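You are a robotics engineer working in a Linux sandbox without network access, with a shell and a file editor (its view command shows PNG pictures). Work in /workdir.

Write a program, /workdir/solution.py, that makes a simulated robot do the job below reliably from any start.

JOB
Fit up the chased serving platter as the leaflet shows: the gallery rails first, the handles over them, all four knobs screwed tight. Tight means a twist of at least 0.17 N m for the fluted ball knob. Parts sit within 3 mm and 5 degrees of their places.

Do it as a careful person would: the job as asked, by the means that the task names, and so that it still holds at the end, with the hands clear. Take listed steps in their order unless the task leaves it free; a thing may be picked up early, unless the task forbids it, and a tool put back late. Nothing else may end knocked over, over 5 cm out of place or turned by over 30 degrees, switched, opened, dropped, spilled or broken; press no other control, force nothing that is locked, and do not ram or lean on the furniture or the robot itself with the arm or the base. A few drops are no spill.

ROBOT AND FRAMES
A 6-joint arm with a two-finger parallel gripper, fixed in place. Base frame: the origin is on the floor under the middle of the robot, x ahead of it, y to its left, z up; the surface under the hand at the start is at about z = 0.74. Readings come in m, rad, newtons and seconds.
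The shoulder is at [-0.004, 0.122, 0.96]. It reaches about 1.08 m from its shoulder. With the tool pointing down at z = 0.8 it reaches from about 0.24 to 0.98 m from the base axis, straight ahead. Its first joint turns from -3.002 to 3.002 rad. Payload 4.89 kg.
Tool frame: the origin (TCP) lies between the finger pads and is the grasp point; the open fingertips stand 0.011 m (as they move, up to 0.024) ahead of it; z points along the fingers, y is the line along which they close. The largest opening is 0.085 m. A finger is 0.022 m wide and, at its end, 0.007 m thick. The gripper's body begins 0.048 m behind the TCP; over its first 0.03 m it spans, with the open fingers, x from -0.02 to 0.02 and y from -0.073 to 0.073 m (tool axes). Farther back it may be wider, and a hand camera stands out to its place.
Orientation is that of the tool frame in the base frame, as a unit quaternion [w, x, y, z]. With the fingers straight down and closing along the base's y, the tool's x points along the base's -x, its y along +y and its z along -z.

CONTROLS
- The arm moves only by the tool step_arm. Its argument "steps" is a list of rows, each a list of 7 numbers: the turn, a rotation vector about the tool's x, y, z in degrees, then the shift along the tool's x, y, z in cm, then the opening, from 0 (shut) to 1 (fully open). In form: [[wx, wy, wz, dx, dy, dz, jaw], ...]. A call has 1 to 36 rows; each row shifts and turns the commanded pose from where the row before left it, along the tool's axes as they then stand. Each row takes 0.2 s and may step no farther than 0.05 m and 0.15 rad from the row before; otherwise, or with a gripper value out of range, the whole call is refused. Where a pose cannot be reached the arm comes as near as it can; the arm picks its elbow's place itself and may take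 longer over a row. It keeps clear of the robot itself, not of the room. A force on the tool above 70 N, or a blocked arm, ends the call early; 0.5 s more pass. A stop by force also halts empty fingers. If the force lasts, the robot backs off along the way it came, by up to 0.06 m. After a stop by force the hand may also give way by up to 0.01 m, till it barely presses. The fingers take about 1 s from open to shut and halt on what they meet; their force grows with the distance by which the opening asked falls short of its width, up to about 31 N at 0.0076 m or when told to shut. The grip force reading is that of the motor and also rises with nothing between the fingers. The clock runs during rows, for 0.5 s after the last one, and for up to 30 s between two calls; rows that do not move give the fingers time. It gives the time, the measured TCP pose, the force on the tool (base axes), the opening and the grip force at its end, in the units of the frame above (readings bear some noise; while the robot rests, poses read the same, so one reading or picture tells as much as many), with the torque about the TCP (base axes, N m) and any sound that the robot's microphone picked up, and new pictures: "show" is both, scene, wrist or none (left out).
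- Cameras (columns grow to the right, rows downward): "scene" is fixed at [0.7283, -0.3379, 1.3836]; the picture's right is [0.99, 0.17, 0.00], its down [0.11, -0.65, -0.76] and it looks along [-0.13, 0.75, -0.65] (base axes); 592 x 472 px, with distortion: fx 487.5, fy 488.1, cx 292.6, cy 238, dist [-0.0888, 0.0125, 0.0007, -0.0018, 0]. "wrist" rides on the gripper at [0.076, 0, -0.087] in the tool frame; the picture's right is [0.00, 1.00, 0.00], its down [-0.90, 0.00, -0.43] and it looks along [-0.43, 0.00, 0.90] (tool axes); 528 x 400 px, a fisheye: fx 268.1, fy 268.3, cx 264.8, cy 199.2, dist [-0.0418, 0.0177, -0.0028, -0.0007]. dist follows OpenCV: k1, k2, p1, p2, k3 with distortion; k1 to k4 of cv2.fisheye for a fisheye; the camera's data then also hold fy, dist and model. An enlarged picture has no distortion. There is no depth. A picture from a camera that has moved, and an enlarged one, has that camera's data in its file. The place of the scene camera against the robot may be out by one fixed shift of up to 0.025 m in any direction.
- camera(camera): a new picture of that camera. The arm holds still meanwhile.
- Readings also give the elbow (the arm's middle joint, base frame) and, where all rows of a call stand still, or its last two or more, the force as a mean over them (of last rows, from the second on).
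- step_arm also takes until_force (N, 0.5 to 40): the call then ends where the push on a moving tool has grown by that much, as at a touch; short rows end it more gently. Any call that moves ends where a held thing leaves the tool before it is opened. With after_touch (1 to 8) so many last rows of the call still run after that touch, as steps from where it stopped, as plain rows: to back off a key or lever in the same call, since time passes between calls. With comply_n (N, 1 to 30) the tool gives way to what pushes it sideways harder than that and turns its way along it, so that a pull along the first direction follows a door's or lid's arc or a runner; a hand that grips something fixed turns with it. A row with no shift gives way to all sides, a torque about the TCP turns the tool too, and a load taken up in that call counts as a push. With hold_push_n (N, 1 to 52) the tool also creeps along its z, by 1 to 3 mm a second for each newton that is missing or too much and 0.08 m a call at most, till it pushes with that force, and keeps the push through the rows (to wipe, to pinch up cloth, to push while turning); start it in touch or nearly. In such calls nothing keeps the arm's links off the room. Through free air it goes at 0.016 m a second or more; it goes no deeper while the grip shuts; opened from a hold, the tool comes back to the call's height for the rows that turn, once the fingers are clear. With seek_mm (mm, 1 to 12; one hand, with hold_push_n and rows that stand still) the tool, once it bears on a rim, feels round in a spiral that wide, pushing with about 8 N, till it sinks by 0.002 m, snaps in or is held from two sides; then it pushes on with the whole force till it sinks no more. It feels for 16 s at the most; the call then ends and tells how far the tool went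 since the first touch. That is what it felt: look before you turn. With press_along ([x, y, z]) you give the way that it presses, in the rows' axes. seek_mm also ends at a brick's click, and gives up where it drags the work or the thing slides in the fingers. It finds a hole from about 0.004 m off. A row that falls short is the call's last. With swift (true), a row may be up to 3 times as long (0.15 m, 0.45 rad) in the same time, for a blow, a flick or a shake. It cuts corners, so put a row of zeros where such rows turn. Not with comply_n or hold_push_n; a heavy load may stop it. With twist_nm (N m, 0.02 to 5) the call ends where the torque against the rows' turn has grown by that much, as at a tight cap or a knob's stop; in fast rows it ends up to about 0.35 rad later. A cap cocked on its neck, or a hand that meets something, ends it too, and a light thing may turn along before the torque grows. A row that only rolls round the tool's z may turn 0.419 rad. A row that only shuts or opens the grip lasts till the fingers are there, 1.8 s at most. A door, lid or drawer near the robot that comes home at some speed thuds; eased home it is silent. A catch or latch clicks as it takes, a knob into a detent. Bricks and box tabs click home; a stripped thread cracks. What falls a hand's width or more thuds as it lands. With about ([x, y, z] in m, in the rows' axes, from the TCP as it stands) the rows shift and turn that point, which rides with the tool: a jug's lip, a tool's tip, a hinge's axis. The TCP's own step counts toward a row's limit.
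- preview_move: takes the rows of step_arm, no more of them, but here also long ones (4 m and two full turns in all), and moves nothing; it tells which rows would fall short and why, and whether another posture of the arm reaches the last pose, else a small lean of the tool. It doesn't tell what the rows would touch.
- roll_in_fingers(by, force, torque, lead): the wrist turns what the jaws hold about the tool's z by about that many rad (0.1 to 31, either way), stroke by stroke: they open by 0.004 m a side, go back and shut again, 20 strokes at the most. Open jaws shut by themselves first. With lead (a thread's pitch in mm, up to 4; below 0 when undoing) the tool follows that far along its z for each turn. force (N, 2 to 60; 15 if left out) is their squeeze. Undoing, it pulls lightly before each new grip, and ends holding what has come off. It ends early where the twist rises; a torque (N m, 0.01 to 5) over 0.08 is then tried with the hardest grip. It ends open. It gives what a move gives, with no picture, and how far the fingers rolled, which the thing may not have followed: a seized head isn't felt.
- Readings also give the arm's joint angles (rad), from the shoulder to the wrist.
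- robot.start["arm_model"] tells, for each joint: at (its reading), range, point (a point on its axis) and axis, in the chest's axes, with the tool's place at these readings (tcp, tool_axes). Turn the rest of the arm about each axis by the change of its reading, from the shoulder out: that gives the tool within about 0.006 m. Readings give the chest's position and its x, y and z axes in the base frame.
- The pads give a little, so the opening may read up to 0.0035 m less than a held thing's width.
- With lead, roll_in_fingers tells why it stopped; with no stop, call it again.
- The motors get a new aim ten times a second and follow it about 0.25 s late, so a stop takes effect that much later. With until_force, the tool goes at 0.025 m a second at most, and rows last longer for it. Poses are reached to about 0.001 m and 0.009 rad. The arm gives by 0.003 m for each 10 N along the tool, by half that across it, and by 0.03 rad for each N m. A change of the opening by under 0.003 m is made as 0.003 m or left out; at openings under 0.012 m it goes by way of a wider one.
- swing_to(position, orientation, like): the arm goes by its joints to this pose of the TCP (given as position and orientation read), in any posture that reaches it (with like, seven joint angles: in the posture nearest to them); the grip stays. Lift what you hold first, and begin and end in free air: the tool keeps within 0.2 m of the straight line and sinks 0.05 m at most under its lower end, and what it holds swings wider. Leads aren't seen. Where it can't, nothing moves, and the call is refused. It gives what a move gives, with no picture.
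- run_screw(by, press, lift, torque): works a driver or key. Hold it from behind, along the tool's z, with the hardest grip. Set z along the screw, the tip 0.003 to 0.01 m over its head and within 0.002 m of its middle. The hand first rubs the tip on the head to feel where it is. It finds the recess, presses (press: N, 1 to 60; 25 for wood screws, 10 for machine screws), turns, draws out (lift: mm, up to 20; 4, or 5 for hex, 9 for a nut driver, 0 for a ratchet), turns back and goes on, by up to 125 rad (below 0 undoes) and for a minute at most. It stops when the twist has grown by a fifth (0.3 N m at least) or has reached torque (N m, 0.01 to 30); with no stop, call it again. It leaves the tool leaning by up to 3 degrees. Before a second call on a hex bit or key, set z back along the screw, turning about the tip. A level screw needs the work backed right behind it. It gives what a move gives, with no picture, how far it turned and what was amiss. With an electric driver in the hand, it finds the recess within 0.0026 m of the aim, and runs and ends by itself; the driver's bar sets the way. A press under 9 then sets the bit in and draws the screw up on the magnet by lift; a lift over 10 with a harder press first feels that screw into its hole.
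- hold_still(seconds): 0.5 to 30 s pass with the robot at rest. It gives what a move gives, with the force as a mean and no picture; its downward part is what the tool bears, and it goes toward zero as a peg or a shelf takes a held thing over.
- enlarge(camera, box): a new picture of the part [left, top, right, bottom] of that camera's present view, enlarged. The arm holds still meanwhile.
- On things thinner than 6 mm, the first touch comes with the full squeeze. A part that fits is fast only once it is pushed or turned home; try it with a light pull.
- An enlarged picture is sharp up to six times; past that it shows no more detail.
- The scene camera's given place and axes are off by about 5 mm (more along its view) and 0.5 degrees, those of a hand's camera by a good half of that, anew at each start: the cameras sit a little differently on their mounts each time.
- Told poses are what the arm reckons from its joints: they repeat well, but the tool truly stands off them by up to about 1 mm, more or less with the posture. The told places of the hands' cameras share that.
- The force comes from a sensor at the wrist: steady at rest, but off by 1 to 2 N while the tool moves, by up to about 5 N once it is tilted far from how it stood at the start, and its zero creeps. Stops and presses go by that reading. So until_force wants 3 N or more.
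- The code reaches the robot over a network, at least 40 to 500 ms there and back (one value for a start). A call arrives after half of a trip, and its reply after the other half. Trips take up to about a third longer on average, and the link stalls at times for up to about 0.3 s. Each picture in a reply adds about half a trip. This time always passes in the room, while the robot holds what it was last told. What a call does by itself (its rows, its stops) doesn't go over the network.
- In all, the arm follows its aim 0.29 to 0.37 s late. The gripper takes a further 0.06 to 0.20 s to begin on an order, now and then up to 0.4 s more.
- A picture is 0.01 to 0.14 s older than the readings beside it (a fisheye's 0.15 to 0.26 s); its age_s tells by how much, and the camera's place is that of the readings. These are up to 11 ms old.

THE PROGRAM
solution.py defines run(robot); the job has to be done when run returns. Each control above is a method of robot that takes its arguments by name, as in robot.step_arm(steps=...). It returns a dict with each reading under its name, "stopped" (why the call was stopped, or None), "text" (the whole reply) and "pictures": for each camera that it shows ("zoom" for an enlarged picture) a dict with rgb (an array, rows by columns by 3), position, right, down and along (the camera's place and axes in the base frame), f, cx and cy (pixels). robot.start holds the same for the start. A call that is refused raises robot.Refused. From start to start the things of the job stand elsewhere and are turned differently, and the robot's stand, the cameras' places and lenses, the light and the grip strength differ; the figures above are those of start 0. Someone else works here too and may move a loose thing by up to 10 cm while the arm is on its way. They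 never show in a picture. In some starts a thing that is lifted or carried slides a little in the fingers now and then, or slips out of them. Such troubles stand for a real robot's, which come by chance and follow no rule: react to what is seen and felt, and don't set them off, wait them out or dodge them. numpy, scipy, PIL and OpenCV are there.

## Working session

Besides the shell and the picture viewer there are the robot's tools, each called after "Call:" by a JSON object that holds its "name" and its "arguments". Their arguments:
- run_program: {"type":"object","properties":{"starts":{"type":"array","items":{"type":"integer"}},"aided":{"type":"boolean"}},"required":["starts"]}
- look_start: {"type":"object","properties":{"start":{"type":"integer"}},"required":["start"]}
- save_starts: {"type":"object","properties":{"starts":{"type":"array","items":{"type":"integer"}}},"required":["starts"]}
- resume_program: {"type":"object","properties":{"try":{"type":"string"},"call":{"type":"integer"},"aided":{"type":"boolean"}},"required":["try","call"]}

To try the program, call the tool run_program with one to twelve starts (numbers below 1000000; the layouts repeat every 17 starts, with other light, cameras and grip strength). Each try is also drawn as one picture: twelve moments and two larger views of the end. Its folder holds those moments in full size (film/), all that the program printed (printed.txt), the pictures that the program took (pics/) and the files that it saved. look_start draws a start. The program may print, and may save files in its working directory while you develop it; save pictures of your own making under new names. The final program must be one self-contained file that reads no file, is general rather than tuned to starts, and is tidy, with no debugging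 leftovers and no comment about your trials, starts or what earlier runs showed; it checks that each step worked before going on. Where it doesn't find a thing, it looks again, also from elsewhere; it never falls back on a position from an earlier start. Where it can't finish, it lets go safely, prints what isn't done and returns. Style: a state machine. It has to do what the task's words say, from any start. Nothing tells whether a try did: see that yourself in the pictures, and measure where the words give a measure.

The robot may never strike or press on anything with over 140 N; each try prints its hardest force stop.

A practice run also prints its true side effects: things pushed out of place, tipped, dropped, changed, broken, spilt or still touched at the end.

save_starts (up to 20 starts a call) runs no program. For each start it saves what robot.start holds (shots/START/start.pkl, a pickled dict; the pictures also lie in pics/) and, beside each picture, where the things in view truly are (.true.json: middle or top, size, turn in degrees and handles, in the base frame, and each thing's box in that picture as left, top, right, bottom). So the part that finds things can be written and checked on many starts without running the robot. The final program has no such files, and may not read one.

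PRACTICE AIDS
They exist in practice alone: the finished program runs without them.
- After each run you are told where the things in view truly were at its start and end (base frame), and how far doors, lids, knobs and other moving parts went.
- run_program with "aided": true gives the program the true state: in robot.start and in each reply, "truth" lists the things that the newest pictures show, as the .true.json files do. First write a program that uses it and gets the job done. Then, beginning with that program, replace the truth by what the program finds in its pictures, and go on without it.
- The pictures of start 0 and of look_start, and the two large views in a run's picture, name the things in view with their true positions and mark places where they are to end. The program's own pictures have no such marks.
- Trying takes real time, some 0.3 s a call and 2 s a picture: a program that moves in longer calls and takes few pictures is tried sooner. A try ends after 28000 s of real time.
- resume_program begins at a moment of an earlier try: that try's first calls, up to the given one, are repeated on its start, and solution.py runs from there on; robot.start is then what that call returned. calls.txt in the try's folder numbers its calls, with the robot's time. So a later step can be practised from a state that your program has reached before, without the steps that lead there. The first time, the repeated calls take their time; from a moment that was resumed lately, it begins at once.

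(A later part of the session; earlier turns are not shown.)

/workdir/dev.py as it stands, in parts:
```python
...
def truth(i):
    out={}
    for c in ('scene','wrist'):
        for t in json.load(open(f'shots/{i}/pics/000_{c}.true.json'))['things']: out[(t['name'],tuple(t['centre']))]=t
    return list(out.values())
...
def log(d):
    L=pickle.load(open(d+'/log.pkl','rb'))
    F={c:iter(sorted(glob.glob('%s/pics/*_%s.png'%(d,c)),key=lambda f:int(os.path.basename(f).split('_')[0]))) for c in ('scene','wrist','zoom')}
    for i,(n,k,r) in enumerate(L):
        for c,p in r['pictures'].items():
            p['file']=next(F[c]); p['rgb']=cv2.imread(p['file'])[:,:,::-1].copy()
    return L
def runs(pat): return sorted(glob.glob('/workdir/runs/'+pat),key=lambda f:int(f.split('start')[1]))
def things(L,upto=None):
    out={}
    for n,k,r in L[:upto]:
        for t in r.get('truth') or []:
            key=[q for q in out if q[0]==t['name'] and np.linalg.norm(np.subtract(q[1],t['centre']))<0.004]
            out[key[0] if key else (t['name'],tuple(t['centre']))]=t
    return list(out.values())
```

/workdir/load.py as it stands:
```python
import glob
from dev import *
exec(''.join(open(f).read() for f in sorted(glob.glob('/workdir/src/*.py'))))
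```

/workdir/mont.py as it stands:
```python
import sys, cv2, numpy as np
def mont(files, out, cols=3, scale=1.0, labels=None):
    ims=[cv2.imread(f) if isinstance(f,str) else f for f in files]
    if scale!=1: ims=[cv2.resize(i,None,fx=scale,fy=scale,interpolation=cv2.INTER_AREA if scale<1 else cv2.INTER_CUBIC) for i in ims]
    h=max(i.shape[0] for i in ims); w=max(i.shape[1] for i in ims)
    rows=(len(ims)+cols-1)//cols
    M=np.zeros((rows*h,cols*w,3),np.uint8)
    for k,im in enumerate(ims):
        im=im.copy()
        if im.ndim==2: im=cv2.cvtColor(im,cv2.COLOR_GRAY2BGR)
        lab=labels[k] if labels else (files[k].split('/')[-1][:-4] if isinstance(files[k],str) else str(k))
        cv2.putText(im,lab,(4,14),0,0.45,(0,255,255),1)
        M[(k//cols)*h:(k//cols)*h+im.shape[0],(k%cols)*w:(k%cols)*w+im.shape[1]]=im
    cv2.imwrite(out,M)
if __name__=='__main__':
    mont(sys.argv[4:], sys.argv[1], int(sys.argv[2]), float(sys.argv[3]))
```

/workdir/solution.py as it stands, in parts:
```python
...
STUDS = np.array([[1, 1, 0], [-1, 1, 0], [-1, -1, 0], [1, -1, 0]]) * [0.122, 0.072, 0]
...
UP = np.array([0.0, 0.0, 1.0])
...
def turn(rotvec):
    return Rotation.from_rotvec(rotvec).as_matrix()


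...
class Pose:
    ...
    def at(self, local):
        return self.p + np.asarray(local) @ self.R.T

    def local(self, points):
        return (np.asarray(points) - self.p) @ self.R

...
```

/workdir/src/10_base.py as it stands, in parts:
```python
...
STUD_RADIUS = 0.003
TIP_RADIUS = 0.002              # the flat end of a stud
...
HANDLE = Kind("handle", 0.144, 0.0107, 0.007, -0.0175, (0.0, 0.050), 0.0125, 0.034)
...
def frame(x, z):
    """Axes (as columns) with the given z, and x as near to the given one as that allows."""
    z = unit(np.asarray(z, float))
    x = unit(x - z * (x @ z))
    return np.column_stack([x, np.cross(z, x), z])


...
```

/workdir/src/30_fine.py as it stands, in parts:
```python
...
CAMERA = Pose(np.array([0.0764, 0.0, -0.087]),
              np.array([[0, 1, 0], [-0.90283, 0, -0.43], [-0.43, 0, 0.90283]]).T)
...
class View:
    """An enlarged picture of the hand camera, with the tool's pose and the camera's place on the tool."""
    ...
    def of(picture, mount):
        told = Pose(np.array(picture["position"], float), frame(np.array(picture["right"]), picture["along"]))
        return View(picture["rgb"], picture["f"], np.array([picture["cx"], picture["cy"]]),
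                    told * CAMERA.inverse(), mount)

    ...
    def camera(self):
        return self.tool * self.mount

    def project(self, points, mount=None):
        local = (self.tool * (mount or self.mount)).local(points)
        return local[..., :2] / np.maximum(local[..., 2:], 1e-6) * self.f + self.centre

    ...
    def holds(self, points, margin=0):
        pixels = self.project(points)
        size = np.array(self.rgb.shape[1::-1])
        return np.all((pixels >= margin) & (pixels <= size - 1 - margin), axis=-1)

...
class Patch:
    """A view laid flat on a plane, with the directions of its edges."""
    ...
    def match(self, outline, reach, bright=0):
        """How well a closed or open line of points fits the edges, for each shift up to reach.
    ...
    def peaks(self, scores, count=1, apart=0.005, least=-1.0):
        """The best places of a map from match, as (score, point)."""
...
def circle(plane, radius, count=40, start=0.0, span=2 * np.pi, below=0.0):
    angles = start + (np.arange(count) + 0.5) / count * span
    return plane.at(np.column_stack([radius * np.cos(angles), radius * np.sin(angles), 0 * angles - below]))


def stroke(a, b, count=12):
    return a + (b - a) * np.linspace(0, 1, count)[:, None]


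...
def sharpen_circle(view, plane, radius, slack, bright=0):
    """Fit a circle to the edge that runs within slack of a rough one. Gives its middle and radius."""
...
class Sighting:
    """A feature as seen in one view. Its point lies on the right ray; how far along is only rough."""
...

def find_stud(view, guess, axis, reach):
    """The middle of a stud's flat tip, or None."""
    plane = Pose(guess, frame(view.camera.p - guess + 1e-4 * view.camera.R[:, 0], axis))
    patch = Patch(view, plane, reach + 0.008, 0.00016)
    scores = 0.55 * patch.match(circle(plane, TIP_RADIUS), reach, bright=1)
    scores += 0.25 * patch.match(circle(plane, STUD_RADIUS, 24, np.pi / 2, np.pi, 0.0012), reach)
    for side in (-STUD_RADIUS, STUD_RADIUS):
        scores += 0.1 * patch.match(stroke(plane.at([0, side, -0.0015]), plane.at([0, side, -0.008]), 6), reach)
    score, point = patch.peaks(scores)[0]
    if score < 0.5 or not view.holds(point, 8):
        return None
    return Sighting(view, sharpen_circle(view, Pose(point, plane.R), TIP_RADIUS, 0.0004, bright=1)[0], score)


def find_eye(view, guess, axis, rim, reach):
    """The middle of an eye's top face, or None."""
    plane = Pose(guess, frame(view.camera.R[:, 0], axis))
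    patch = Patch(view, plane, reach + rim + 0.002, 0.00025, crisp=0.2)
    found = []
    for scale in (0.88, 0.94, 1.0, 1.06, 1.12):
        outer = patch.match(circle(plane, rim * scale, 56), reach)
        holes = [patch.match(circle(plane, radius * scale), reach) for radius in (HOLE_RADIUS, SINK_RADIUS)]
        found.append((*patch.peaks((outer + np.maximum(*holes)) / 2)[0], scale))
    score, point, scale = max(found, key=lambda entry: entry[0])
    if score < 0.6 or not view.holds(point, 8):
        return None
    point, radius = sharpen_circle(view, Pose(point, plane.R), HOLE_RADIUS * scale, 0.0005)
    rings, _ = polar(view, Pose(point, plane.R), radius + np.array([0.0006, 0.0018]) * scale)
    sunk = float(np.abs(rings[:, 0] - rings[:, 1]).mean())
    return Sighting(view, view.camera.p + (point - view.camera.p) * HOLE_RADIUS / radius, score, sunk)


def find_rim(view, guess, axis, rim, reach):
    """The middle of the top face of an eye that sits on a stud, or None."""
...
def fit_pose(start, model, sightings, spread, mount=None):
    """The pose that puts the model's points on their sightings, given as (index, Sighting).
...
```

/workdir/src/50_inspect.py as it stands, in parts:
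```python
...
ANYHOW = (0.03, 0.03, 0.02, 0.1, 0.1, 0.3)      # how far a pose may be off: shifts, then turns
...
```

View /workdir/start0/pics/000_scene.png

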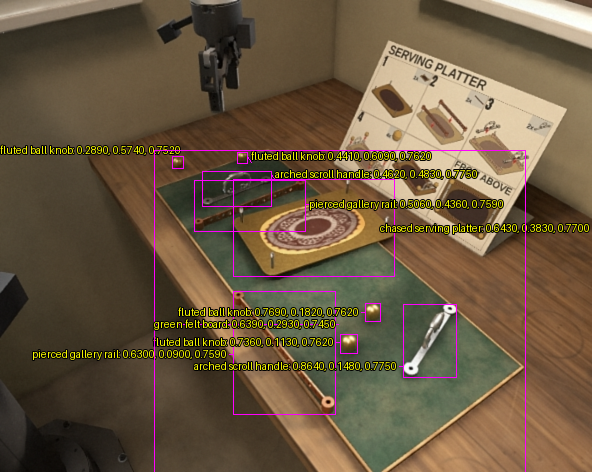

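```bash
cd /workdir && cut -c1-200 runs/010_start41/trace.txt | sed -n '68,100p;150,260p'; cat runs/010_start41/printed.txt
```

```text
 [-0.96 -0.57 -0.53]]
== CHOOSE 240.3 164
== LOCATE 240.3 164
knob 0.65 [0.7903 0.1103 0.7621] [0.0297 0.063  0.9976] [-0.41 -3.55  2.08]
== GRASP 249.9 171
still (0.69, array([ 0.2003, -0.    ]))
grip 0.025 25.6 [0.5, -2.0, 0.5] [-0.36 -0.3  25.02]
== ALIGN 262.6 177
check 1 1 [0.8] [-0.58 -0.8  -0.  ] [-0.    0.    0.02]
in hand 0.56 [-0.15  0.32  0.  ] 0.025
entry [ 0.34 -0.4  -0.32] [ 0.17  0.18 -0.01] [0.4, -0.6, -0.5]
== SCREW_ON 271.0 182
knob on True 4.524 [-0.1, -1.1, -2.3]
roll 7.0 4 [-0.657   0.5113  1.094 ] 0.6 -0.75 None 
roll 14.0 4 [-1.24  0.44  1.89] 0.9 -0.74 None 
roll 21.0 4 [-0.77  0.32  4.19] 0.8 -0.74 None 
roll 28.0 4 [-0.7   0.39  5.39] 0.7 -0.74 None 
roll 35.0 4 [-0.69  0.53  6.09] 0.9 -0.74 None 
roll 38.4 4 [-0.53  0.16  7.6 ] 0.6 0.59 the twist at the wrist rose to the torque asked for stopped: the twist at the wrist rose to the torque asked for
== INSPECT 472.2 196
knob 0.55 [0.5651 0.5885 0.8004] [-0.0209  0.0827  0.9964] [-0.55  0.03 -0.8 ]
seated? [[-0.55  0.03 -0.8 ]]
== CHOOSE 481.9 204
== LOCATE 481.9 204
knob 0.67 [0.2489 0.5257 0.762 ] [-0.0024  0.0497  0.9988] [-0.07 -1.5   2.03]
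== GRASP 491.8 211
still (0.66, array([0.2002, 0.2005]))
grip 0.0246 25.9 [0.0, -2.5, -0.5] [-0.63 -0.75 24.37]
== ALIGN 504.6 217
check 1 1 [0.9] [-0.06 -0.4  -0.  ] [-0.   -0.    0.01]
in hand 0.52 [0.81 0.15 0.  ] 0.0246
entry [ 0.05 -0.07 -0.4 ] [-0.04 -0.29 -0.15] [-0.3, -1.6, -0.9]
== SCREW_ON 511.2 222
check 1 1 [0.69] [-4.09 -2.67 -0.01] [0.   0.   0.02]
in hand 0.54 [0.88 0.38 0.  ] 0.025
entry [ 0.46  0.08 -0.52] [-0.02  0.06  0.12] [-0.5, -1.2, -1.1]
== SCREW_ON 1114.6 360
knob on False 5.5185 [0.4, -1.0, 0.5]
roll 2.8 2 [-0.53 -1.68  2.83] 0.5 0.46 the grip shut on nothing stopped: the grip shut on nothing
roll 5.9 4 [-4.28 -0.29  0.53] 0.1 -0.66 it turns too hard, or the strokes slip, at about 0.09 N m stopped: it turns too hard, or the strokes slip, at about 0.09 N m
roll 12.9 6 [-3.81  0.08  0.92] 0.7 -0.63 None 
roll 15.8 4 [-4.02  0.05  2.93] 0.5 -0.23 it turns too hard, or the strokes slip, at about 0.09 N m stopped: it turns too hard, or the strokes slip, at about 0.09 N m
roll 22.8 6 [-3.91  0.39  3.62] 0.6 -0.65 None 
roll 29.8 6 [-3.4   1.04  4.02] 0.6 -0.64 None 
roll 32.9 4 [-4.42 -0.26  3.73] 0.4 -0.63 it turns too hard, or the strokes slip, at about 0.10 N m stopped: it turns too hard, or the strokes slip, at about 0.10 N m
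roll 39.9 4 [-3.7   0.3   3.72] 0.5 -0.61 None 
roll 43.1 4 [-3.19  0.45  4.02] 0.5 -0.61 it turns too hard, or the strokes slip, at about 0.09 N m stopped: it turns too hard, or the strokes slip, at about 0.09 N m
roll 45.9 4 [-3.08  0.14  3.62] 0.5 -0.24 it turns too hard, or the strokes slip, at about 0.08 N m stopped: it turns too hard, or the strokes slip, at about 0.08 N m
roll 52.9 6 [-3.98 -0.17  3.93] 0.6 -0.63 None 
roll 59.9 4 [-3.67 -0.56  3.73] 0.5 -0.61 None 
== INSPECT 1537.4 387
knob 0.22 [0.7008 0.558  0.792 ] [-0.5931 -0.0193  0.8049] [-0.08  5.54 -8.72]
== SURVEY 1547.1 395
platter 8 8 [0.6052 0.4539 0.7993] [ 0.04  0.02 76.18] None
[('k', 0.63, [0.658, 0.506])]
== CHOOSE 1590.5 422
== LOCATE 1590.5 422
knob 0.59 [0.652  0.5092 0.7757] [0.0583 0.0755 0.9954] [-6.22  2.75 15.66]
== GRASP 1600.5 429
still (0.59, array([0.2001, 0.2001]))
grip 0.0246 26.4 [0.8, -1.6, -1.3] [ 0.42 -0.05 24.04]
== ALIGN 1612.9 435
check 1 1 [0.68] [-4.43 -2.41 -0.01] [0.   0.   0.02]
in hand 0.5 [0.46 0.44 0.  ] 0.0246
entry [ 0.51  0.19 -0.09] [0.11 0.11 0.28] [-0.3, -1.2, -1.0]
== SCREW_ON 1618.4 440
knob on False 5.1901 [1.0, -1.3, 1.0]
roll 2.8 2 [-0.962  -0.2624  1.0918] 0.3 0.46 the grip shut on nothing stopped: the grip shut on nothing
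roll 9.8 6 [-3.51  1.04  0.29] 0.4 -0.66 None 
roll 16.8 4 [-3.29  1.09  2.19] 0.4 -0.6 None 
roll 23.8 6 [-3.23  1.02  3.79] 0.3 -0.69 None 
roll 30.8 4 [-2.62  1.37  4.49] 0.1 -0.6 None 
roll 33.9 4 [-3.    1.2   4.39] 0.2 -0.64 it turns too hard, or the strokes slip, at about 0.10 N m stopped: it turns too hard, or the strokes slip, at about 0.10 N m
roll 37.1 4 [-3.14  0.58  4.19] 0.4 -0.64 it turns too hard, or the strokes slip, at about 0.09 N m stopped: it turns too hard, or the strokes slip, at about 0.09 N m
roll 44.1 4 [-2.7   1.31  4.39] 0.4 -0.61 None 
roll 46.9 4 [-2.64  0.59  4.39] 0.1 -0.21 it turns too hard, or the strokes slip, at about 0.09 N m stopped: it turns too hard, or the strokes slip, at about 0.09 N m
roll 53.9 4 [-2.51  1.07  3.49] 0.2 -0.61 None 
roll 60.9 4 [-3.13  0.08  4.39] 0.5 -0.61 None 
== INSPECT 1992.1 465
knob 0.22 [0.6983 0.5592 0.7885] [-0.66  0.38  0.65] [ -1.56   6.38 -12.06]
== SURVEY 2002.0 473
platter 8 8 [0.6039 0.4536 0.7996] [ 0.14 -0.05 76.65] None
[('k', 0.78, [0.73, 0.597]), ('k', 0.6, [0.729, 0.818]), ('k', 0.57, [0.811, 0.754]), ('k', 0.44, [0.738, 0.894]), ('k', 0.44, [0.85, 0.712])]
== CHOOSE 2073.2 514
== LOCATE 2073.2 514
knob 0.57 [0.7306 0.5978 0.753 ] [-0.35 -0.94  0.01] [ 0.54  0.95 -7.01]
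== GRASP 2083.0 521
still (0.66, array([-0.0009,  0.8214]))
grip 0.0265 26.2 [1.5, -2.2, 2.8] [-10.7    4.07  18.09]
== PUT_DOWN 2096.1 527
rest [0.01 0.19 0.02] [ 0.1  -0.88 -0.47] 0.4139
down True [ 0.18 -0.03  6.35] [2.7, -1.0, -3.0]
== LOCATE 2109.2 532
knob 0.67 [0.4454 0.5304 0.7617] [0.0318 0.0806 0.9962] [ 4.22  2.48 -6.1 ]
== GRASP 2121.0 539
still (0.68, array([0.2003, 0.4012]))
grip 0.0246 25.8 [1.1, -1.9, 0.2] [-0.27 -0.17 24.15]
TROUBLE stopped in row 8: the held thing left the tool; the commanded pose is now the measured one [0.445  0.5303 0.8574]
== RECOVER 2133.1 545
== SURVEY 2137.6 548
platter 8 8 [0.6039 0.4536 0.7996] [ 0.11  0.06 76.66] None
[('k', 0.81, [0.417, 0.499])]
== CHOOSE 2185.0 575
== LOCATE 2185.0 575
knob 0.6 [0.4162 0.4967 0.7657] [ 0.4061 -0.4931  0.7694] [-1.22 -2.42  5.68]
== GRASP 2195.7 582
still (0.67, array([-0.2023,  0.6114]))
grip 0.025 25.6 [0.6, -1.8, 0.5] [-5.67  2.33 23.88]
TROUBLE stopped in row 6: the held thing left the tool; the commanded pose is now the measured one [0.4166 0.4939 0.8501]
== RECOVER 2209.2 588
== SURVEY 2213.3 591
platter 8 8 [0.6037 0.4536 0.7995] [ 0.3  -0.02 76.65] None
[('k', 0.78, [0.428, 0.494]), ('k', 0.6, [0.728, 0.819]), ('k', 0.56, [0.811, 0.755]), ('k', 0.45, [0.85, 0.712])]
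== CHOOSE 2285.1 632
== LOCATE 2285.1 632
knob 0.59 [0.427  0.4921 0.7631] [-0.45  0.89  0.08] [-0.59 -1.45  3.05]
== GRASP 2294.8 639
still (0.67, array([-0.0005,  0.4071]))
grip 0.0257 26.1 [0.4, -1.9, -0.8] [-10.87  -4.01  16.88]
TROUBLE stopped in row 5: the held thing left the tool; the commanded pose is now the measured one [0.425  0.4945 0.831 ]
== RECOVER 2308.7 645
== SURVEY 2313.2 648
platter 8 8 [0.6039 0.4537 0.7996] [ 0.21  0.01 76.61] None
[('k', 0.74, [0.431, 0.491])]
== CHOOSE 2359.9 675
== LOCATE 2359.9 675
knob 0.58 [0.4284 0.4899 0.7634] [-0.53  0.85  0.08] [-2.42 -0.88  3.44]
== GRASP 2369.5 682
still (0.7, array([0., 0.]))
grip 0.0257 25.5 [1.7, -1.8, -0.4] [-10.04  -3.11  16.7 ]
== PUT_DOWN 2384.3 688
rest [-0.09  0.24  0.02] [-0.61 -0.64 -0.47] 0.3
down True [ 0.51 -0.37  8.65] [2.7, -1.7, -1.1]
== LOCATE 2398.5 693
knob 0.65 [0.3315 0.4896 0.7621] [0.0395 0.032  0.9987] [-1.33  0.02 -7.06]
== GRASP 2408.7 700
still (0.67, array([0.2003, 0.2006]))
grip 0.0246 25.3 [0.7, -1.8, -0.2] [-0.06  0.29 24.11]
== ALIGN 2421.0 706
check 1 1 [0.63] [0.03 0.16 0.  ] [-0. -0.  0.]
in hand 0.51 [0.34 0.27 0.  ] 0.0246
entry [ 0.09  0.04 -0.18] [-0.02  0.28  0.23] [1.1, -1.9, -1.0]
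== SCREW_ON 2428.1 711
knob on True 4.5747 [1.0, -1.9, -2.2]
The platter is fitted up.
```

View /workdir/runs/010_start41/film.png

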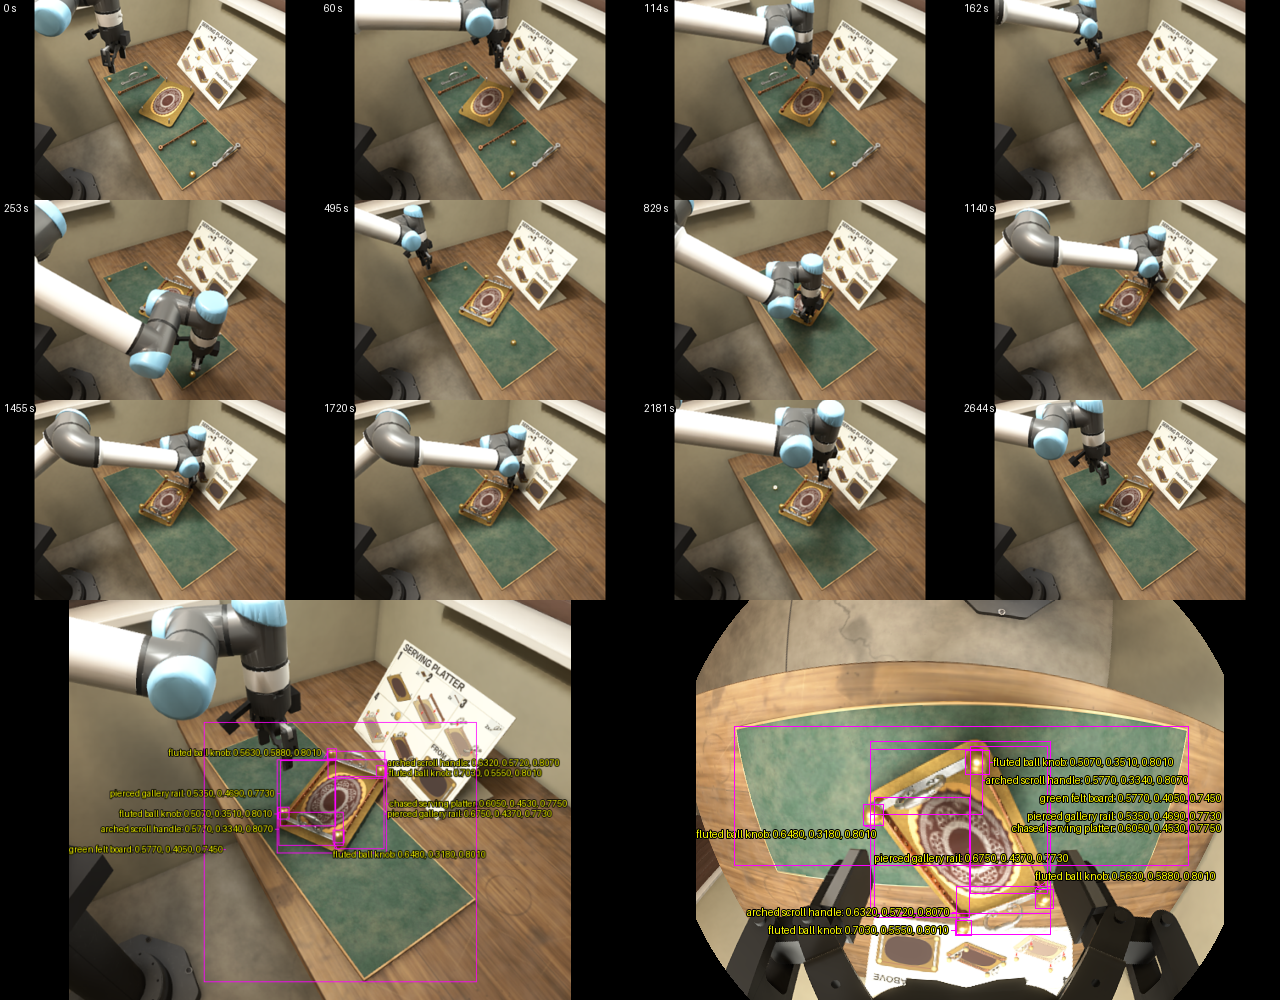

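```bash
cd /workdir && stat -c '%y %n' runs/010_start41/solution.py runs/010_start41/trace.txt runs/010_start39/trace.txt runs/009_start49/log.pkl solution.py; cat > t9.py <<'E'
from load import *
for i in range(17):
    T=truth(i)
    b=[t for t in T if 'board' in t['name']][0]; p=[t for t in T if 'platter' in t['name']][0]
    if i==0: print(b,p)
E
python3 t9.py; grep -n "^platter" runs/010_start39/trace.txt; sed -n '355,362p' runs/010_start41/calls.txt | cut -c1-200
```

```text
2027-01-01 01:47:33.233381664 +0000 runs/010_start41/solution.py
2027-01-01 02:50:55.712587659 +0000 runs/010_start41/trace.txt
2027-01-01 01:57:33.026285049 +0000 runs/010_start39/trace.txt
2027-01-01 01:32:45.990028899 +0000 runs/009_start49/log.pkl
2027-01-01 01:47:19.969135267 +0000 solution.py
{'name': 'green felt board', 'centre': [0.639, 0.293, 0.745], 'size': [0.76, 0.3, 0.01], 'yaw': -47.0, 'tilt': 0, 'foot_top_z': [0.74, 0.75], 'box': [82, 8, 429, 329]} {'name': 'chased serving platter', 'centre': [0.643, 0.383, 0.77], 'size': [0.28, 0.18, 0.049], 'yaw': 36.0, 'tilt': 2, 'foot_top_z': [0.74, 0.8], 'box': [176, 135, 351, 302]}
3:platter 20 20 [0.5785 0.3324 0.7996] [  0.15  -0.28 171.65] [-0.    0.    0.01]
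54:platter 8 8 [0.5801 0.3352 0.8   ] [  4.14   5.38 171.43] None
355 1111.0 s step_arm
356 1111.2 s enlarge
357 1111.5 s enlarge
358 1112.9 s step_arm
359 1114.6 s step_arm
360 1117.8 s step_arm
361 1140.2 s roll_in_fingers
362 1142.6 s step_armTraceback (most recent call last):
  File "/workdir/t9.py", line 4, in <module>
    b=[t for t in T if 'board' in t['name']][0]; p=[t for t in T if 'platter' in t['name']][0]
      ~~~~~~~~~~~~~~~~~~~~~~~~~~~~~~~~~~~~~~^^^
IndexError: list index out of range
```

```bash
cd /workdir && for d in runs/009_* runs/010_*; do echo $d $(stat -c '%y' $d/solution.py | cut -c12-19) $(ls -tr $d/pics/*.png | head -1 | xargs stat -c '%y' | cut -c12-19) $(stat -c '%y' $d/log.pkl | cut -c12-19) $(tail -1 $d/calls.txt | cut -c1-30); done; ls -l --time-style=full-iso runs/010_start41/pics/*.png | awk '{print $7,$9}' | sed -n '1p;30p;60p;90p;100p;110p;120p;150p;200p;300p' | cut -c1-8,19-; cat > t9.py <<'E'
from load import *
for d in runs('009_*')+runs('010_*'):
    T=things(pickle.load(open(d+'/log.pkl','rb')),45)
    b=[t for t in T if 'board' in t['name']][0]; p=[t for t in T if 'platter' in t['name']][0]
    B=Pose(np.array(b['centre']),turn(UP*np.radians(b['yaw']+90))); P=Pose(np.array(p['centre']),turn(UP*np.radians(p['yaw'])))
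    print(int(d.split('start')[1])%17,p['tilt'],p['centre'][2],p['size'],(B.local(P.p)[:2]*1e3).round(),p['yaw']-b['yaw'],(B.local(P.at(STUDS))[:,:2]*1e3).round().tolist())
E
python3 t9.py
```

```text
runs/009_start34 01:32:29 00:00:00 01:32:44 17 24.1 s enlarge
runs/009_start35 01:32:37 00:00:00 01:32:54 17 28.0 s enlarge
runs/009_start36 01:32:39 00:00:00 01:32:56 17 26.7 s enlarge
runs/009_start37 01:32:38 00:00:00 01:32:55 17 26.9 s enlarge
runs/009_start38 01:32:50 00:00:00 01:33:08 17 30.7 s enlarge
runs/009_start42 01:32:49 00:00:00 01:33:05 17 28.4 s enlarge
runs/009_start44 01:32:49 00:00:00 01:33:05 17 30.8 s enlarge
runs/009_start45 01:32:51 00:00:00 01:33:06 17 27.5 s enlarge
runs/009_start46 01:32:38 00:00:00 01:32:54 17 25.1 s enlarge
runs/009_start47 01:32:27 00:00:00 01:32:43 17 26.0 s enlarge
runs/009_start48 01:32:28 00:00:00 01:32:46 17 32.5 s enlarge
runs/009_start49 01:32:28 00:00:00 01:32:45 17 29.7 s enlarge
runs/010_start39 01:47:33 00:00:00 01:57:38 404 642.5 s step_arm
runs/010_start41 01:47:33 00:00:00 02:50:57 734 2643.8 s step_arm
00:00:00 runs/010_start41/pics/000_scene.png
00:00:00 runs/010_start41/pics/052_zoom.png
00:00:00 runs/010_start41/pics/141_zoom.png
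00:00:00 runs/010_start41/pics/247_zoom.png
00:00:00 runs/010_start41/pics/297_zoom.png
00:00:00 runs/010_start41/pics/351_zoom.png
00:00:00 runs/010_start41/pics/372_zoom.png
00:00:00 runs/010_start41/pics/469_zoom.png
00:00:00 runs/010_start41/pics/615_zoom.png
0 2 0.77 [0.28, 0.18, 0.049] [64. 63.] 83.0 [[194.0, 120.0], [-48.0, 149.0], [-66.0, 6.0], [177.0, -23.0]]
1 2 0.77 [0.28, 0.18, 0.049] [81. 21.] -98.0 [[-50.0, -33.0], [192.0, -67.0], [212.0, 76.0], [-29.0, 110.0]]
2 2 0.77 [0.28, 0.18, 0.049] [59. 17.] -104.0 [[-76.0, -23.0], [160.0, -82.0], [195.0, 57.0], [-42.0, 116.0]]
3 0 0.775 [0.28, 0.18, 0.049] [21.  0.] 0.0 [[93.0, -122.0], [93.0, 122.0], [-51.0, 122.0], [-51.0, -122.0]]
4 0 0.775 [0.28, 0.18, 0.049] [20. -1.] 0.0 [[92.0, -123.0], [92.0, 121.0], [-52.0, 121.0], [-52.0, -123.0]]
8 0 0.775 [0.28, 0.18, 0.049] [86. -5.] 160.0 [[60.0, 135.0], [-23.0, -95.0], [112.0, -144.0], [195.0, 85.0]]
10 2 0.77 [0.28, 0.18, 0.049] [ 71. -72.] 93.0 [[189.0, 6.0], [-55.0, -6.0], [-47.0, -150.0], [197.0, -137.0]]
11 0 0.775 [0.28, 0.18, 0.049] [20. -0.] 0.0 [[92.0, -122.0], [92.0, 122.0], [-52.0, 122.0], [-52.0, -122.0]]
12 0 0.775 [0.28, 0.18, 0.049] [77.  1.] 22.0 [[190.0, -85.0], [98.0, 141.0], [-35.0, 87.0], [56.0, -139.0]]
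13 0 0.775 [0.28, 0.18, 0.049] [ 89. -53.] 156.0 [[73.0, 87.0], [-26.0, -136.0], [106.0, -194.0], [205.0, 29.0]]
14 0 0.775 [0.28, 0.18, 0.049] [36.  3.] -86.0 [[-81.0, -78.0], [163.0, -61.0], [153.0, 83.0], [-91.0, 66.0]]
15 0 0.775 [0.28, 0.18, 0.049] [78.  8.] 24.0 [[194.0, -75.0], [94.0, 148.0], [-37.0, 90.0], [62.0, -133.0]]
5 0 0.775 [0.28, 0.18, 0.049] [33. -6.] 36.0 [[163.0, -62.0], [20.0, 135.0], [-97.0, 51.0], [47.0, -147.0]]
7 0 0.775 [0.28, 0.18, 0.049] [54.  8.] -63.0 [[-22.0, -112.0], [196.0, -1.0], [130.0, 127.0], [-87.0, 16.0]]
```

```bash
cd /workdir && cat > t9.py <<'E'
from load import *
L=pickle.load(open('runs/010_start39/log.pkl','rb'))
last=None
for i,(n,k,r) in enumerate(L):
    for t in r.get('truth') or []:
        if 'platter' in t['name']:
            s=(t['centre'],t['yaw'],t['tilt'],t['foot_top_z'],t['size'])
            if s!=last: print(i,r.get('clock'),s)
            last=s
print([t for t in things(L,45) if 'board' in t['name']])
E
python3 t9.py; sed -n '30,56p' runs/010_start39/trace.txt | cut -c1-160; python3 mont.py tmp/a.png 2 1 runs/010_start39/film/00_0s.png $(ls runs/010_start39/film/* | sed -n '6p')
```

```text
0 0.0 ([0.58, 0.332, 0.775], -8.0, 0, [0.75, 0.799], [0.28, 0.18, 0.049])
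63 104.2 ([0.579, 0.332, 0.775], -8.0, 0, [0.75, 0.799], [0.28, 0.18, 0.049])
93 148.7 ([0.579, 0.332, 0.775], -8.0, 2, [0.745, 0.805], [0.28, 0.18, 0.049])
94 150.2 ([0.579, 0.332, 0.775], -8.0, 0, [0.75, 0.799], [0.28, 0.18, 0.049])
123 191.7 ([0.579, 0.332, 0.775], -8.0, 1, [0.749, 0.801], [0.28, 0.18, 0.049])
124 194.1 ([0.58, 0.333, 0.775], -8.0, 5, [0.738, 0.812], [0.28, 0.18, 0.049])
333 531.1 ([0.58, 0.334, 0.775], -8.0, 5, [0.738, 0.812], [0.28, 0.18, 0.049])
[{'name': 'green felt board', 'centre': [0.553, 0.312, 0.745], 'size': [0.76, 0.3, 0.01], 'yaw': -44.0, 'tilt': 0, 'foot_top_z': [0.74, 0.75]}]
entry [-0.44 -0.37 -0.26] [-0.14 -0.08 -0.09] [0.0, -0.1, -1.7]
== SLIP_ON 143.6 93
slip False -0.5019 [1.3, 1.6, 1.3] [-0.03, -0.12, -0.01]
== INSPECT 151.9 96
rail 4 [(0.54, 0.0), (0.77, 0.0), (0.65, 0.0), (0.79, 0.0)] [0.5873 0.4029 0.7636] [-1.51 -0.44 -0.58]
seated? [[-1.48 -0.19 -0.53]
 [-1.55 -0.69 -0.63]]
== CHOOSE 160.2 104
== LOCATE 160.2 104
handle 4 [(0.89, 0.01), (0.89, 0.02), (0.88, 0.02), (0.85, 0.02)] [0.3661 0.4943 0.7505] [ 0.8   1.76 -2.53]
== GRASP 167.8 111
still (0.91, array([ 0.1102, -0.1645]))
grip 0.0125 35.6 [0.2, 0.3, 0.0] [ 0.02  0.54 50.43]
== ALIGN 180.6 117
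check 2 2 [0.92, 0.81] [-0.6   0.3   0.02] [0.   0.   0.09]
in hand 0.73 [-0.63 -0.64  4.45] 0.0125
entry [ 0.09 -0.26 -0.53] [-0.15  0.32  0.1 ] [0.0, 0.1, -1.7]
== SLIP_ON 188.4 123
slip False 0.3695 [0.6, 1.6, 3.4] [-0.03, 0.07, 0.0]
== INSPECT 196.0 126
handle 4 [(0.75, 0.0), (0.58, 0.0), (0.83, 0.0), (0.55, 0.0)] [0.6995 0.3156 0.7776] [ 1.43  1.25 -4.17]
seated? [[ 1.76  1.76  0.23]
 [ 1.21  1.59 -8.59]]
== SURVEY 203.9 134
platter 8 8 [0.5801 0.3352 0.8   ] [  4.14   5.38 171.43] None
[('h', 0.73, [0.687, 0.052]), ('h', 0.46, [0.702, 0.322]), ('k', 0.82, [0.894, 0.14]), ('k', 0.82, [0.233, 0.455]), ('k', 0.79, [0.292, 0.571]), ('k', 0.78, [0.
== CHOOSE 277.8 175
```

View /workdir/tmp/a.png

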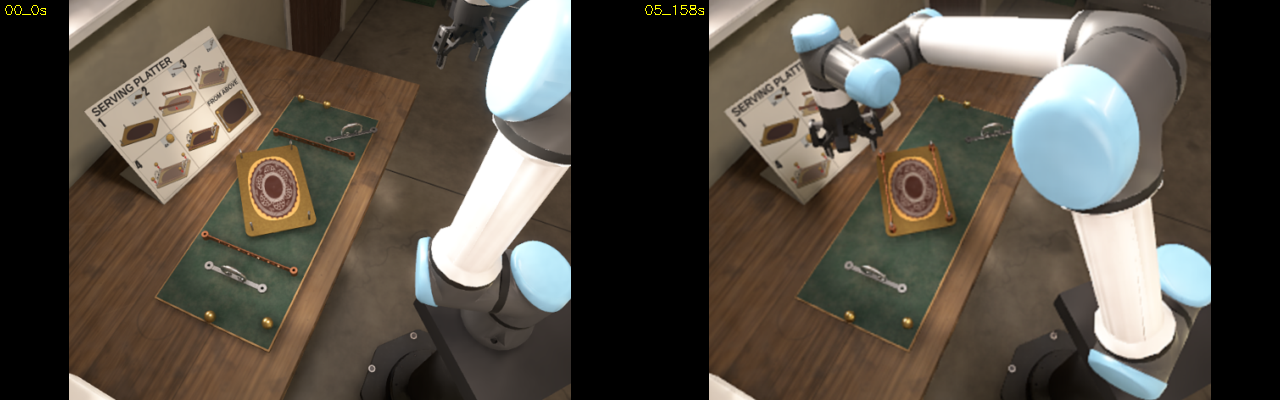

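```bash
cd /workdir && cat > t9.py <<'E'
from load import *
L=log('runs/010_start41')
last=None
for i,(n,k,r) in enumerate(L):
    for t in r.get('truth') or []:
        if 'platter' in t['name']:
            s=(t['centre'],t['yaw'],t['tilt'],t['foot_top_z'])
            if s!=last: print(i,r.get('clock'),s)
            last=s
ims=[];lab=[]
for i in (178,179,218,219,356,357,436,437,707,708):
    n,k,r=L[i]
    if 'zoom' in r['pictures']: ims.append(r['pictures']['zoom']['file']); lab.append(str(i))
mont(ims,'tmp/a.png',4,0.6,lab)
for i in range(711,726): print(i,L[i][0],L[i][2]['position'],L[i][2]['ft_force'],L[i][2]['moment'],L[i][2]['stopped'])
print(L[712][2]['text'])
E
python3 t9.py; tail -12 runs/010_start41/trace.txt | cut -c1-150
```

```text
0 0.0 ([0.608, 0.451, 0.775], -104.0, 0, [0.75, 0.799])
93 144.2 ([0.608, 0.452, 0.775], -104.0, 0, [0.75, 0.8])
94 145.9 ([0.608, 0.452, 0.775], -104.0, 0, [0.75, 0.799])
222 514.5 ([0.607, 0.452, 0.775], -104.0, 0, [0.75, 0.799])
263 765.0 ([0.607, 0.453, 0.775], -104.0, 0, [0.75, 0.799])
360 1117.8 ([0.608, 0.454, 0.775], -104.0, 3, [0.743, 0.807])
361 1140.2 ([0.607, 0.453, 0.775], -104.0, 0, [0.75, 0.799])
363 1171.4 ([0.606, 0.453, 0.775], -104.0, 0, [0.75, 0.799])
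371 1329.7 ([0.606, 0.453, 0.775], -103.0, 0, [0.75, 0.799])
372 1332.0 ([0.606, 0.454, 0.775], -103.0, 1, [0.748, 0.801])
373 1360.2 ([0.606, 0.453, 0.775], -104.0, 0, [0.75, 0.799])
374 1362.4 ([0.606, 0.453, 0.775], -104.0, 1, [0.747, 0.802])
375 1392.6 ([0.606, 0.453, 0.775], -104.0, 0, [0.75, 0.799])
376 1394.9 ([0.607, 0.453, 0.775], -104.0, 2, [0.746, 0.804])
377 1424.1 ([0.606, 0.453, 0.775], -104.0, 0, [0.75, 0.799])
378 1426.4 ([0.607, 0.453, 0.775], -104.0, 2, [0.745, 0.804])
379 1455.0 ([0.606, 0.453, 0.775], -104.0, 0, [0.75, 0.799])
380 1456.7 ([0.607, 0.453, 0.775], -104.0, 2, [0.746, 0.804])
381 1497.9 ([0.606, 0.453, 0.775], -104.0, 0, [0.75, 0.799])
382 1500.2 ([0.607, 0.453, 0.775], -104.0, 2, [0.746, 0.804])
383 1531.4 ([0.606, 0.453, 0.775], -104.0, 0, [0.75, 0.799])
384 1533.7 ([0.607, 0.453, 0.775], -104.0, 2, [0.745, 0.804])
385 1535.5 ([0.607, 0.453, 0.775], -104.0, 2, [0.746, 0.803])
386 1537.4 ([0.606, 0.453, 0.775], -104.0, 0, [0.75, 0.799])
440 1621.7 ([0.607, 0.453, 0.775], -104.0, 3, [0.744, 0.806])
441 1644.1 ([0.606, 0.454, 0.775], -103.0, 0, [0.75, 0.799])
443 1687.8 ([0.605, 0.454, 0.775], -103.0, 0, [0.75, 0.799])
447 1763.3 ([0.605, 0.453, 0.775], -103.0, 0, [0.75, 0.799])
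450 1798.3 ([0.605, 0.453, 0.775], -103.0, 1, [0.748, 0.801])
451 1826.8 ([0.605, 0.453, 0.775], -103.0, 0, [0.75, 0.799])
452 1829.1 ([0.606, 0.453, 0.775], -103.0, 1, [0.747, 0.802])
453 1857.6 ([0.605, 0.453, 0.775], -103.0, 0, [0.75, 0.799])
454 1859.9 ([0.606, 0.453, 0.775], -103.0, 1, [0.747, 0.802])
455 1891.1 ([0.605, 0.453, 0.775], -103.0, 0, [0.75, 0.799])
456 1893.4 ([0.606, 0.453, 0.775], -103.0, 1, [0.747, 0.803])
457 1920.8 ([0.605, 0.453, 0.775], -103.0, 0, [0.75, 0.799])
458 1922.5 ([0.606, 0.453, 0.775], -103.0, 1, [0.747, 0.802])
459 1953.7 ([0.605, 0.453, 0.775], -103.0, 0, [0.75, 0.799])
460 1956.0 ([0.606, 0.453, 0.775], -103.0, 2, [0.746, 0.804])
461 1986.3 ([0.605, 0.453, 0.775], -103.0, 0, [0.75, 0.799])
462 1988.6 ([0.606, 0.453, 0.775], -103.0, 1, [0.747, 0.803])
464 1992.1 ([0.605, 0.453, 0.775], -103.0, 0, [0.75, 0.799])
711 step_arm [0.7026, 0.5559, 0.8192] [1.0, -1.9, -2.2] [0.18, 0.16, 0.0] stopped in row 11: the force on the tool changed by as much as was asked; the commanded pose now lies on the row's line, as far along as the tool got
712 roll_in_fingers [0.7017, 0.5559, 0.8182] [1.3, -2.0, -0.4] [0.28, 0.22, -0.02] None
713 step_arm [0.7024, 0.5562, 0.8173] [1.7, -1.9, 0.0] [0.25, 0.27, -0.01] None
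714 roll_in_fingers [0.7015, 0.5558, 0.816] [1.0, -1.7, 0.0] [0.23, 0.18, -0.01] None
715 step_arm [0.7031, 0.556, 0.8168] [1.3, -1.4, -0.1] [0.19, 0.22, -0.01] None
716 step_arm [0.7029, 0.556, 0.8167] [0.9, -1.8, 0.3] [0.25, 0.15, -0.02] None
717 roll_in_fingers [0.7016, 0.5562, 0.8156] [0.8, -1.7, 0.3] [0.25, 0.15, 0.0] None
718 step_arm [0.7026, 0.5553, 0.8146] [1.4, -1.6, -0.6] [0.22, 0.24, -0.02] None
719 roll_in_fingers [0.7024, 0.5556, 0.8134] [1.0, -2.0, -0.4] [0.29, 0.18, -0.01] None
720 step_arm [0.7029, 0.5559, 0.8134] [1.7, -1.6, -0.4] [0.22, 0.27, -0.02] None
721 roll_in_fingers [0.702, 0.556, 0.8123] [1.0, -1.6, 0.2] [0.21, 0.18, -0.01] None
722 step_arm [0.7027, 0.556, 0.8122] [0.9, -1.9, 0.1] [0.26, 0.16, -0.01] None
723 roll_in_fingers [0.7025, 0.5558, 0.8117] [1.5, -1.8, 0.1] [0.24, 0.25, -0.01] the twist at the wrist rose to the torque asked for
724 step_arm [0.7025, 0.5558, 0.8117] [1.4, -1.8, 0.0] [0.24, 0.24, -0.01] None
725 step_arm [0.7028, 0.5557, 0.8416] [1.2, -1.8, -0.7] [0.22, 0.2, -0.01] None
clock: 2461.5
position: [0.7017, 0.5559, 0.8182]
orientation: [-0.004, 0.024, 1.0, 0.003]
ft_force: [1.3, -2.0, -0.4]
mean force: [1.41, -1.95, -0.34]
moment: [0.28, 0.22, -0.02]
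width: 0.0363
finger_force: 0.1
joint angles: [0.553, 1.031, 0.0, 0.843, 1.871, 1.562, 0.602]
elbow: [0.367, 0.1982, 1.178]
chest position: [0.0001, -0.0001, 0.9601]
chest axes: [[1.0, 0.0, 0.0], [0.0, 1.0, 0.0], [0.0, 0.0, 1.0]]
fingers rolled: 6.999
strokes: 4
== SCREW_ON 2428.1 711
knob on True 4.5747 [1.0, -1.9, -2.2]
roll 7.0 4 [0.7026 0.5543 1.0046] 0.4 -0.6 None 
roll 14.0 4 [0.92 0.59 3.21] 0.6 -0.6 None 
roll 21.0 4 [0.59 0.84 3.61] 0.3 -0.61 None 
roll 28.0 4 [ 0.33 -0.14  5.8 ] 0.5 -0.59 None 
roll 35.0 4 [0.39 0.42 6.9 ] 0.3 -0.6 None 
roll 37.9 4 [ 0.12 -0.05  7.5 ] 0.1 -0.07 the twist at the wrist rose to the torque asked for stopped: the twist at the wrist rose to the torque asked
== INSPECT 2629.3 726
knob 0.6 [0.7019 0.5568 0.8008] [0.0983 0.0616 0.9932] [-0.35  0.91 -0.12]
seated? [[-0.35  0.91 -0.12]]
== CHOOSE 2639.8 734
```

View /workdir/tmp/a.png

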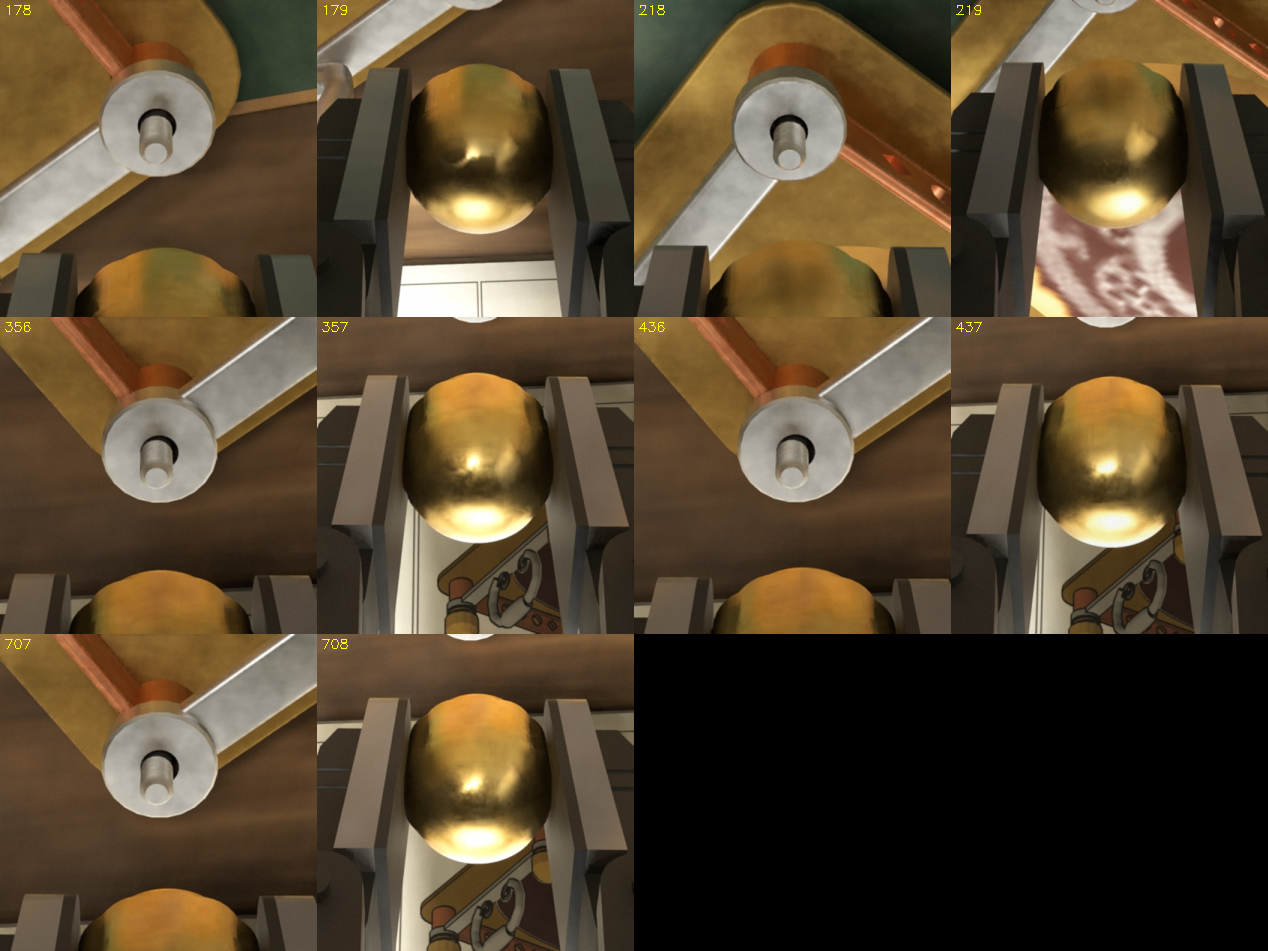

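```bash
cd /workdir && python3 - <<'E'
import re
p='src/30_fine.py'; s=open(p).read()
a=s.index('def find_stud'); b=s.index('def find_eye')
s=s[:a]+'''def find_stud(view, guess, axis, reach, under=None):
    """The middle of a stud's flat tip, or None. The eye of a part that lies under the tip helps to find it."""
    plane = Pose(guess, frame(view.camera.p - guess + 1e-4 * view.camera.R[:, 0], axis))
    patch = Patch(view, plane, reach + (0.022 if under else 0.008), 0.00016)
    scores = 0.55 * patch.match(circle(plane, TIP_RADIUS), reach, bright=1)
    scores += 0.25 * patch.match(circle(plane, STUD_RADIUS, 24, np.pi / 2, np.pi, 0.0012), reach)
    for side in (-STUD_RADIUS, STUD_RADIUS):
        scores += 0.1 * patch.match(stroke(plane.at([0, side, -0.0015]), plane.at([0, side, -0.008]), 6), reach)
    if under:
        rims = patch.match(circle(plane, under.rim, 48, below=-under.seat - under.top), reach)
        scores += 0.6 * (maximum_filter(rims, 11) - rims.max())
    score, point = patch.peaks(scores)[0]
    if score < 0.45 or not view.holds(point, 8):
        return None
    return Sighting(view, sharpen_circle(view, Pose(point, plane.R), TIP_RADIUS, 0.0004, bright=1)[0], score)


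'''+s[b:]
open(p,'w').write(s)
E
cat > t9.py <<'E'
from load import *
import time
def trace(*a): pass
for d,mz in (('runs/010_start41',0.0075),('runs/010_start39',0.0075)):
    L=log(d)
    # calibrate
    class A: pass
    plat=None
    zi=[i for i,(n,k,r) in enumerate(L) if 'zoom' in r['pictures']]
    views=[(j%4,View.of(L[i][2]['pictures']['zoom'],CAMERA)) for j,i in enumerate(zi[8:28])]
    pose={'runs/010_start41':Pose(np.array([0.6068,0.4523,0.7997]),turn(UP*np.radians(75.95))),'runs/010_start39':Pose(np.array([0.5785,0.3324,0.7996]),turn(UP*np.radians(171.65)))}[d]
    seen=[(k,find_stud(v,pose.at(STUDS[k]),UP,0.012)) for k,v in views]
    pose,mount,kept=fit_pose(pose,STUDS,[e for e in seen if e[1]],ANYHOW,CAMERA)
    print(len(kept),mount.p-CAMERA.p)
    if '41' not in d: continue
    for i in [178,218,356,436,707]+[i for i in zi if 410<=i<=421 or 560<=i<575]:
        v=View.of(L[i][2]['pictures']['zoom'],mount)
        k=np.argmin([np.linalg.norm(v.project(pose.at(q))-v.rgb.shape[0]/2) for q in STUDS])
        g=pose.at(STUDS[k]); t=time.time()
        a=find_stud(v,g,UP,0.008); b=find_stud(v,g,UP,0.008,HANDLE); c=find_rim(v,g+UP*(HANDLE.seat+HANDLE.top),UP,HANDLE.rim,0.008)
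        print(i,k,*[s and (round(s.score,2),(1e3*(s.point-g)).round(1)[:2].tolist()) for s in (a,b,c)],round(time.time()-t,2))
E
python3 t9.py
```

```text
20 [-0.0003 -0.0011  0.0063]
178 0 (0.8, [-1.0, 0.3]) (0.8, [-1.0, 0.3]) (0.78, [-1.8, 0.2]) 0.07
218 1 (0.89, [-0.4, -0.2]) (0.88, [-0.4, -0.2]) (0.78, [-0.7, -0.3]) 0.06
356 3 (0.69, [-5.6, -0.9]) (0.63, [-1.1, 2.3]) (0.8, [-1.6, 2.6]) 0.06
436 3 (0.71, [-6.6, -0.6]) (0.61, [-2.3, 2.4]) (0.81, [-2.8, 2.6]) 0.05
707 3 (0.7, [-8.5, -0.6]) (0.63, [-4.1, 2.7]) (0.82, [-4.5, 2.9]) 0.05
411 3 None None None 0.05
413 0 (0.49, [-4.3, 7.3]) (0.46, [-4.7, 7.4]) None 0.05
414 1 (0.5, [1.6, 5.8]) None (0.42, [-7.5, -0.7]) 0.05
415 2 (0.54, [4.2, 4.4]) (0.47, [0.3, -2.1]) (0.53, [0.6, -2.1]) 0.05
416 3 (0.79, [-2.1, 1.7]) (0.8, [-2.1, 1.7]) (0.78, [-2.7, 1.9]) 0.05
418 0 (0.65, [-2.7, 0.6]) (0.64, [-2.8, 0.5]) None 0.05
419 1 (0.59, [2.4, 2.6]) (0.52, [-3.1, -6.8]) None 0.05
420 2 (0.49, [2.2, -8.1]) (0.54, [2.4, -8.0]) None 0.05
421 3 (0.65, [-1.8, 2.2]) (0.64, [-1.8, 2.2]) (0.81, [-2.7, 2.4]) 0.05
560 0 None (0.68, [0.4, 4.0]) None 0.05
562 3 (0.53, [-4.2, -2.5]) (0.46, [-3.2, 4.1]) (0.53, [-4.5, 2.5]) 0.05
564 3 None None None 0.05
566 0 (0.5, [0.1, 8.1]) None None 0.05
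567 1 (0.54, [0.6, 4.4]) None (0.43, [-8.0, -1.8]) 0.05
568 2 (0.56, [-0.1, -2.6]) (0.51, [0.1, -2.7]) (0.52, [0.4, -2.4]) 0.05
569 3 (0.85, [-4.3, 2.3]) (0.86, [-4.3, 2.3]) (0.78, [-4.7, 2.3]) 0.05
571 0 (0.69, [-4.5, -0.1]) (0.65, [-4.5, -0.1]) None 0.05
572 1 (0.52, [2.2, 1.7]) (0.48, [-1.0, -8.0]) None 0.05
573 2 (0.49, [2.3, -7.7]) (0.54, [2.6, -7.2]) None 0.05
574 3 (0.64, [-8.6, 1.0]) (0.62, [-3.7, 3.0]) (0.81, [-4.6, 2.9]) 0.05
20 [-0.0025  0.0001  0.0054]
```

```bash
cd /workdir && cat > t10.py <<'E'
from load import *
L=log('runs/010_start41')
ims=[];lab=[]
for i in (47,50,52,59,60,61,107,112,119,120,121,129):
    n,k,r=L[i]
    if 'zoom' in r['pictures']: ims.append(r['pictures']['zoom']['file']); lab.append(str(i))
zi=[i for i,(n,k,r) in enumerate(L) if 'zoom' in r['pictures']]
ims+= [L[i][2]['pictures']['zoom']['file'] for i in zi[:4]]; lab+=['s']*4
mont(ims[:12],'tmp/a.png',4,0.6,lab)
E
python3 t10.py
```

```text
(no output)
```

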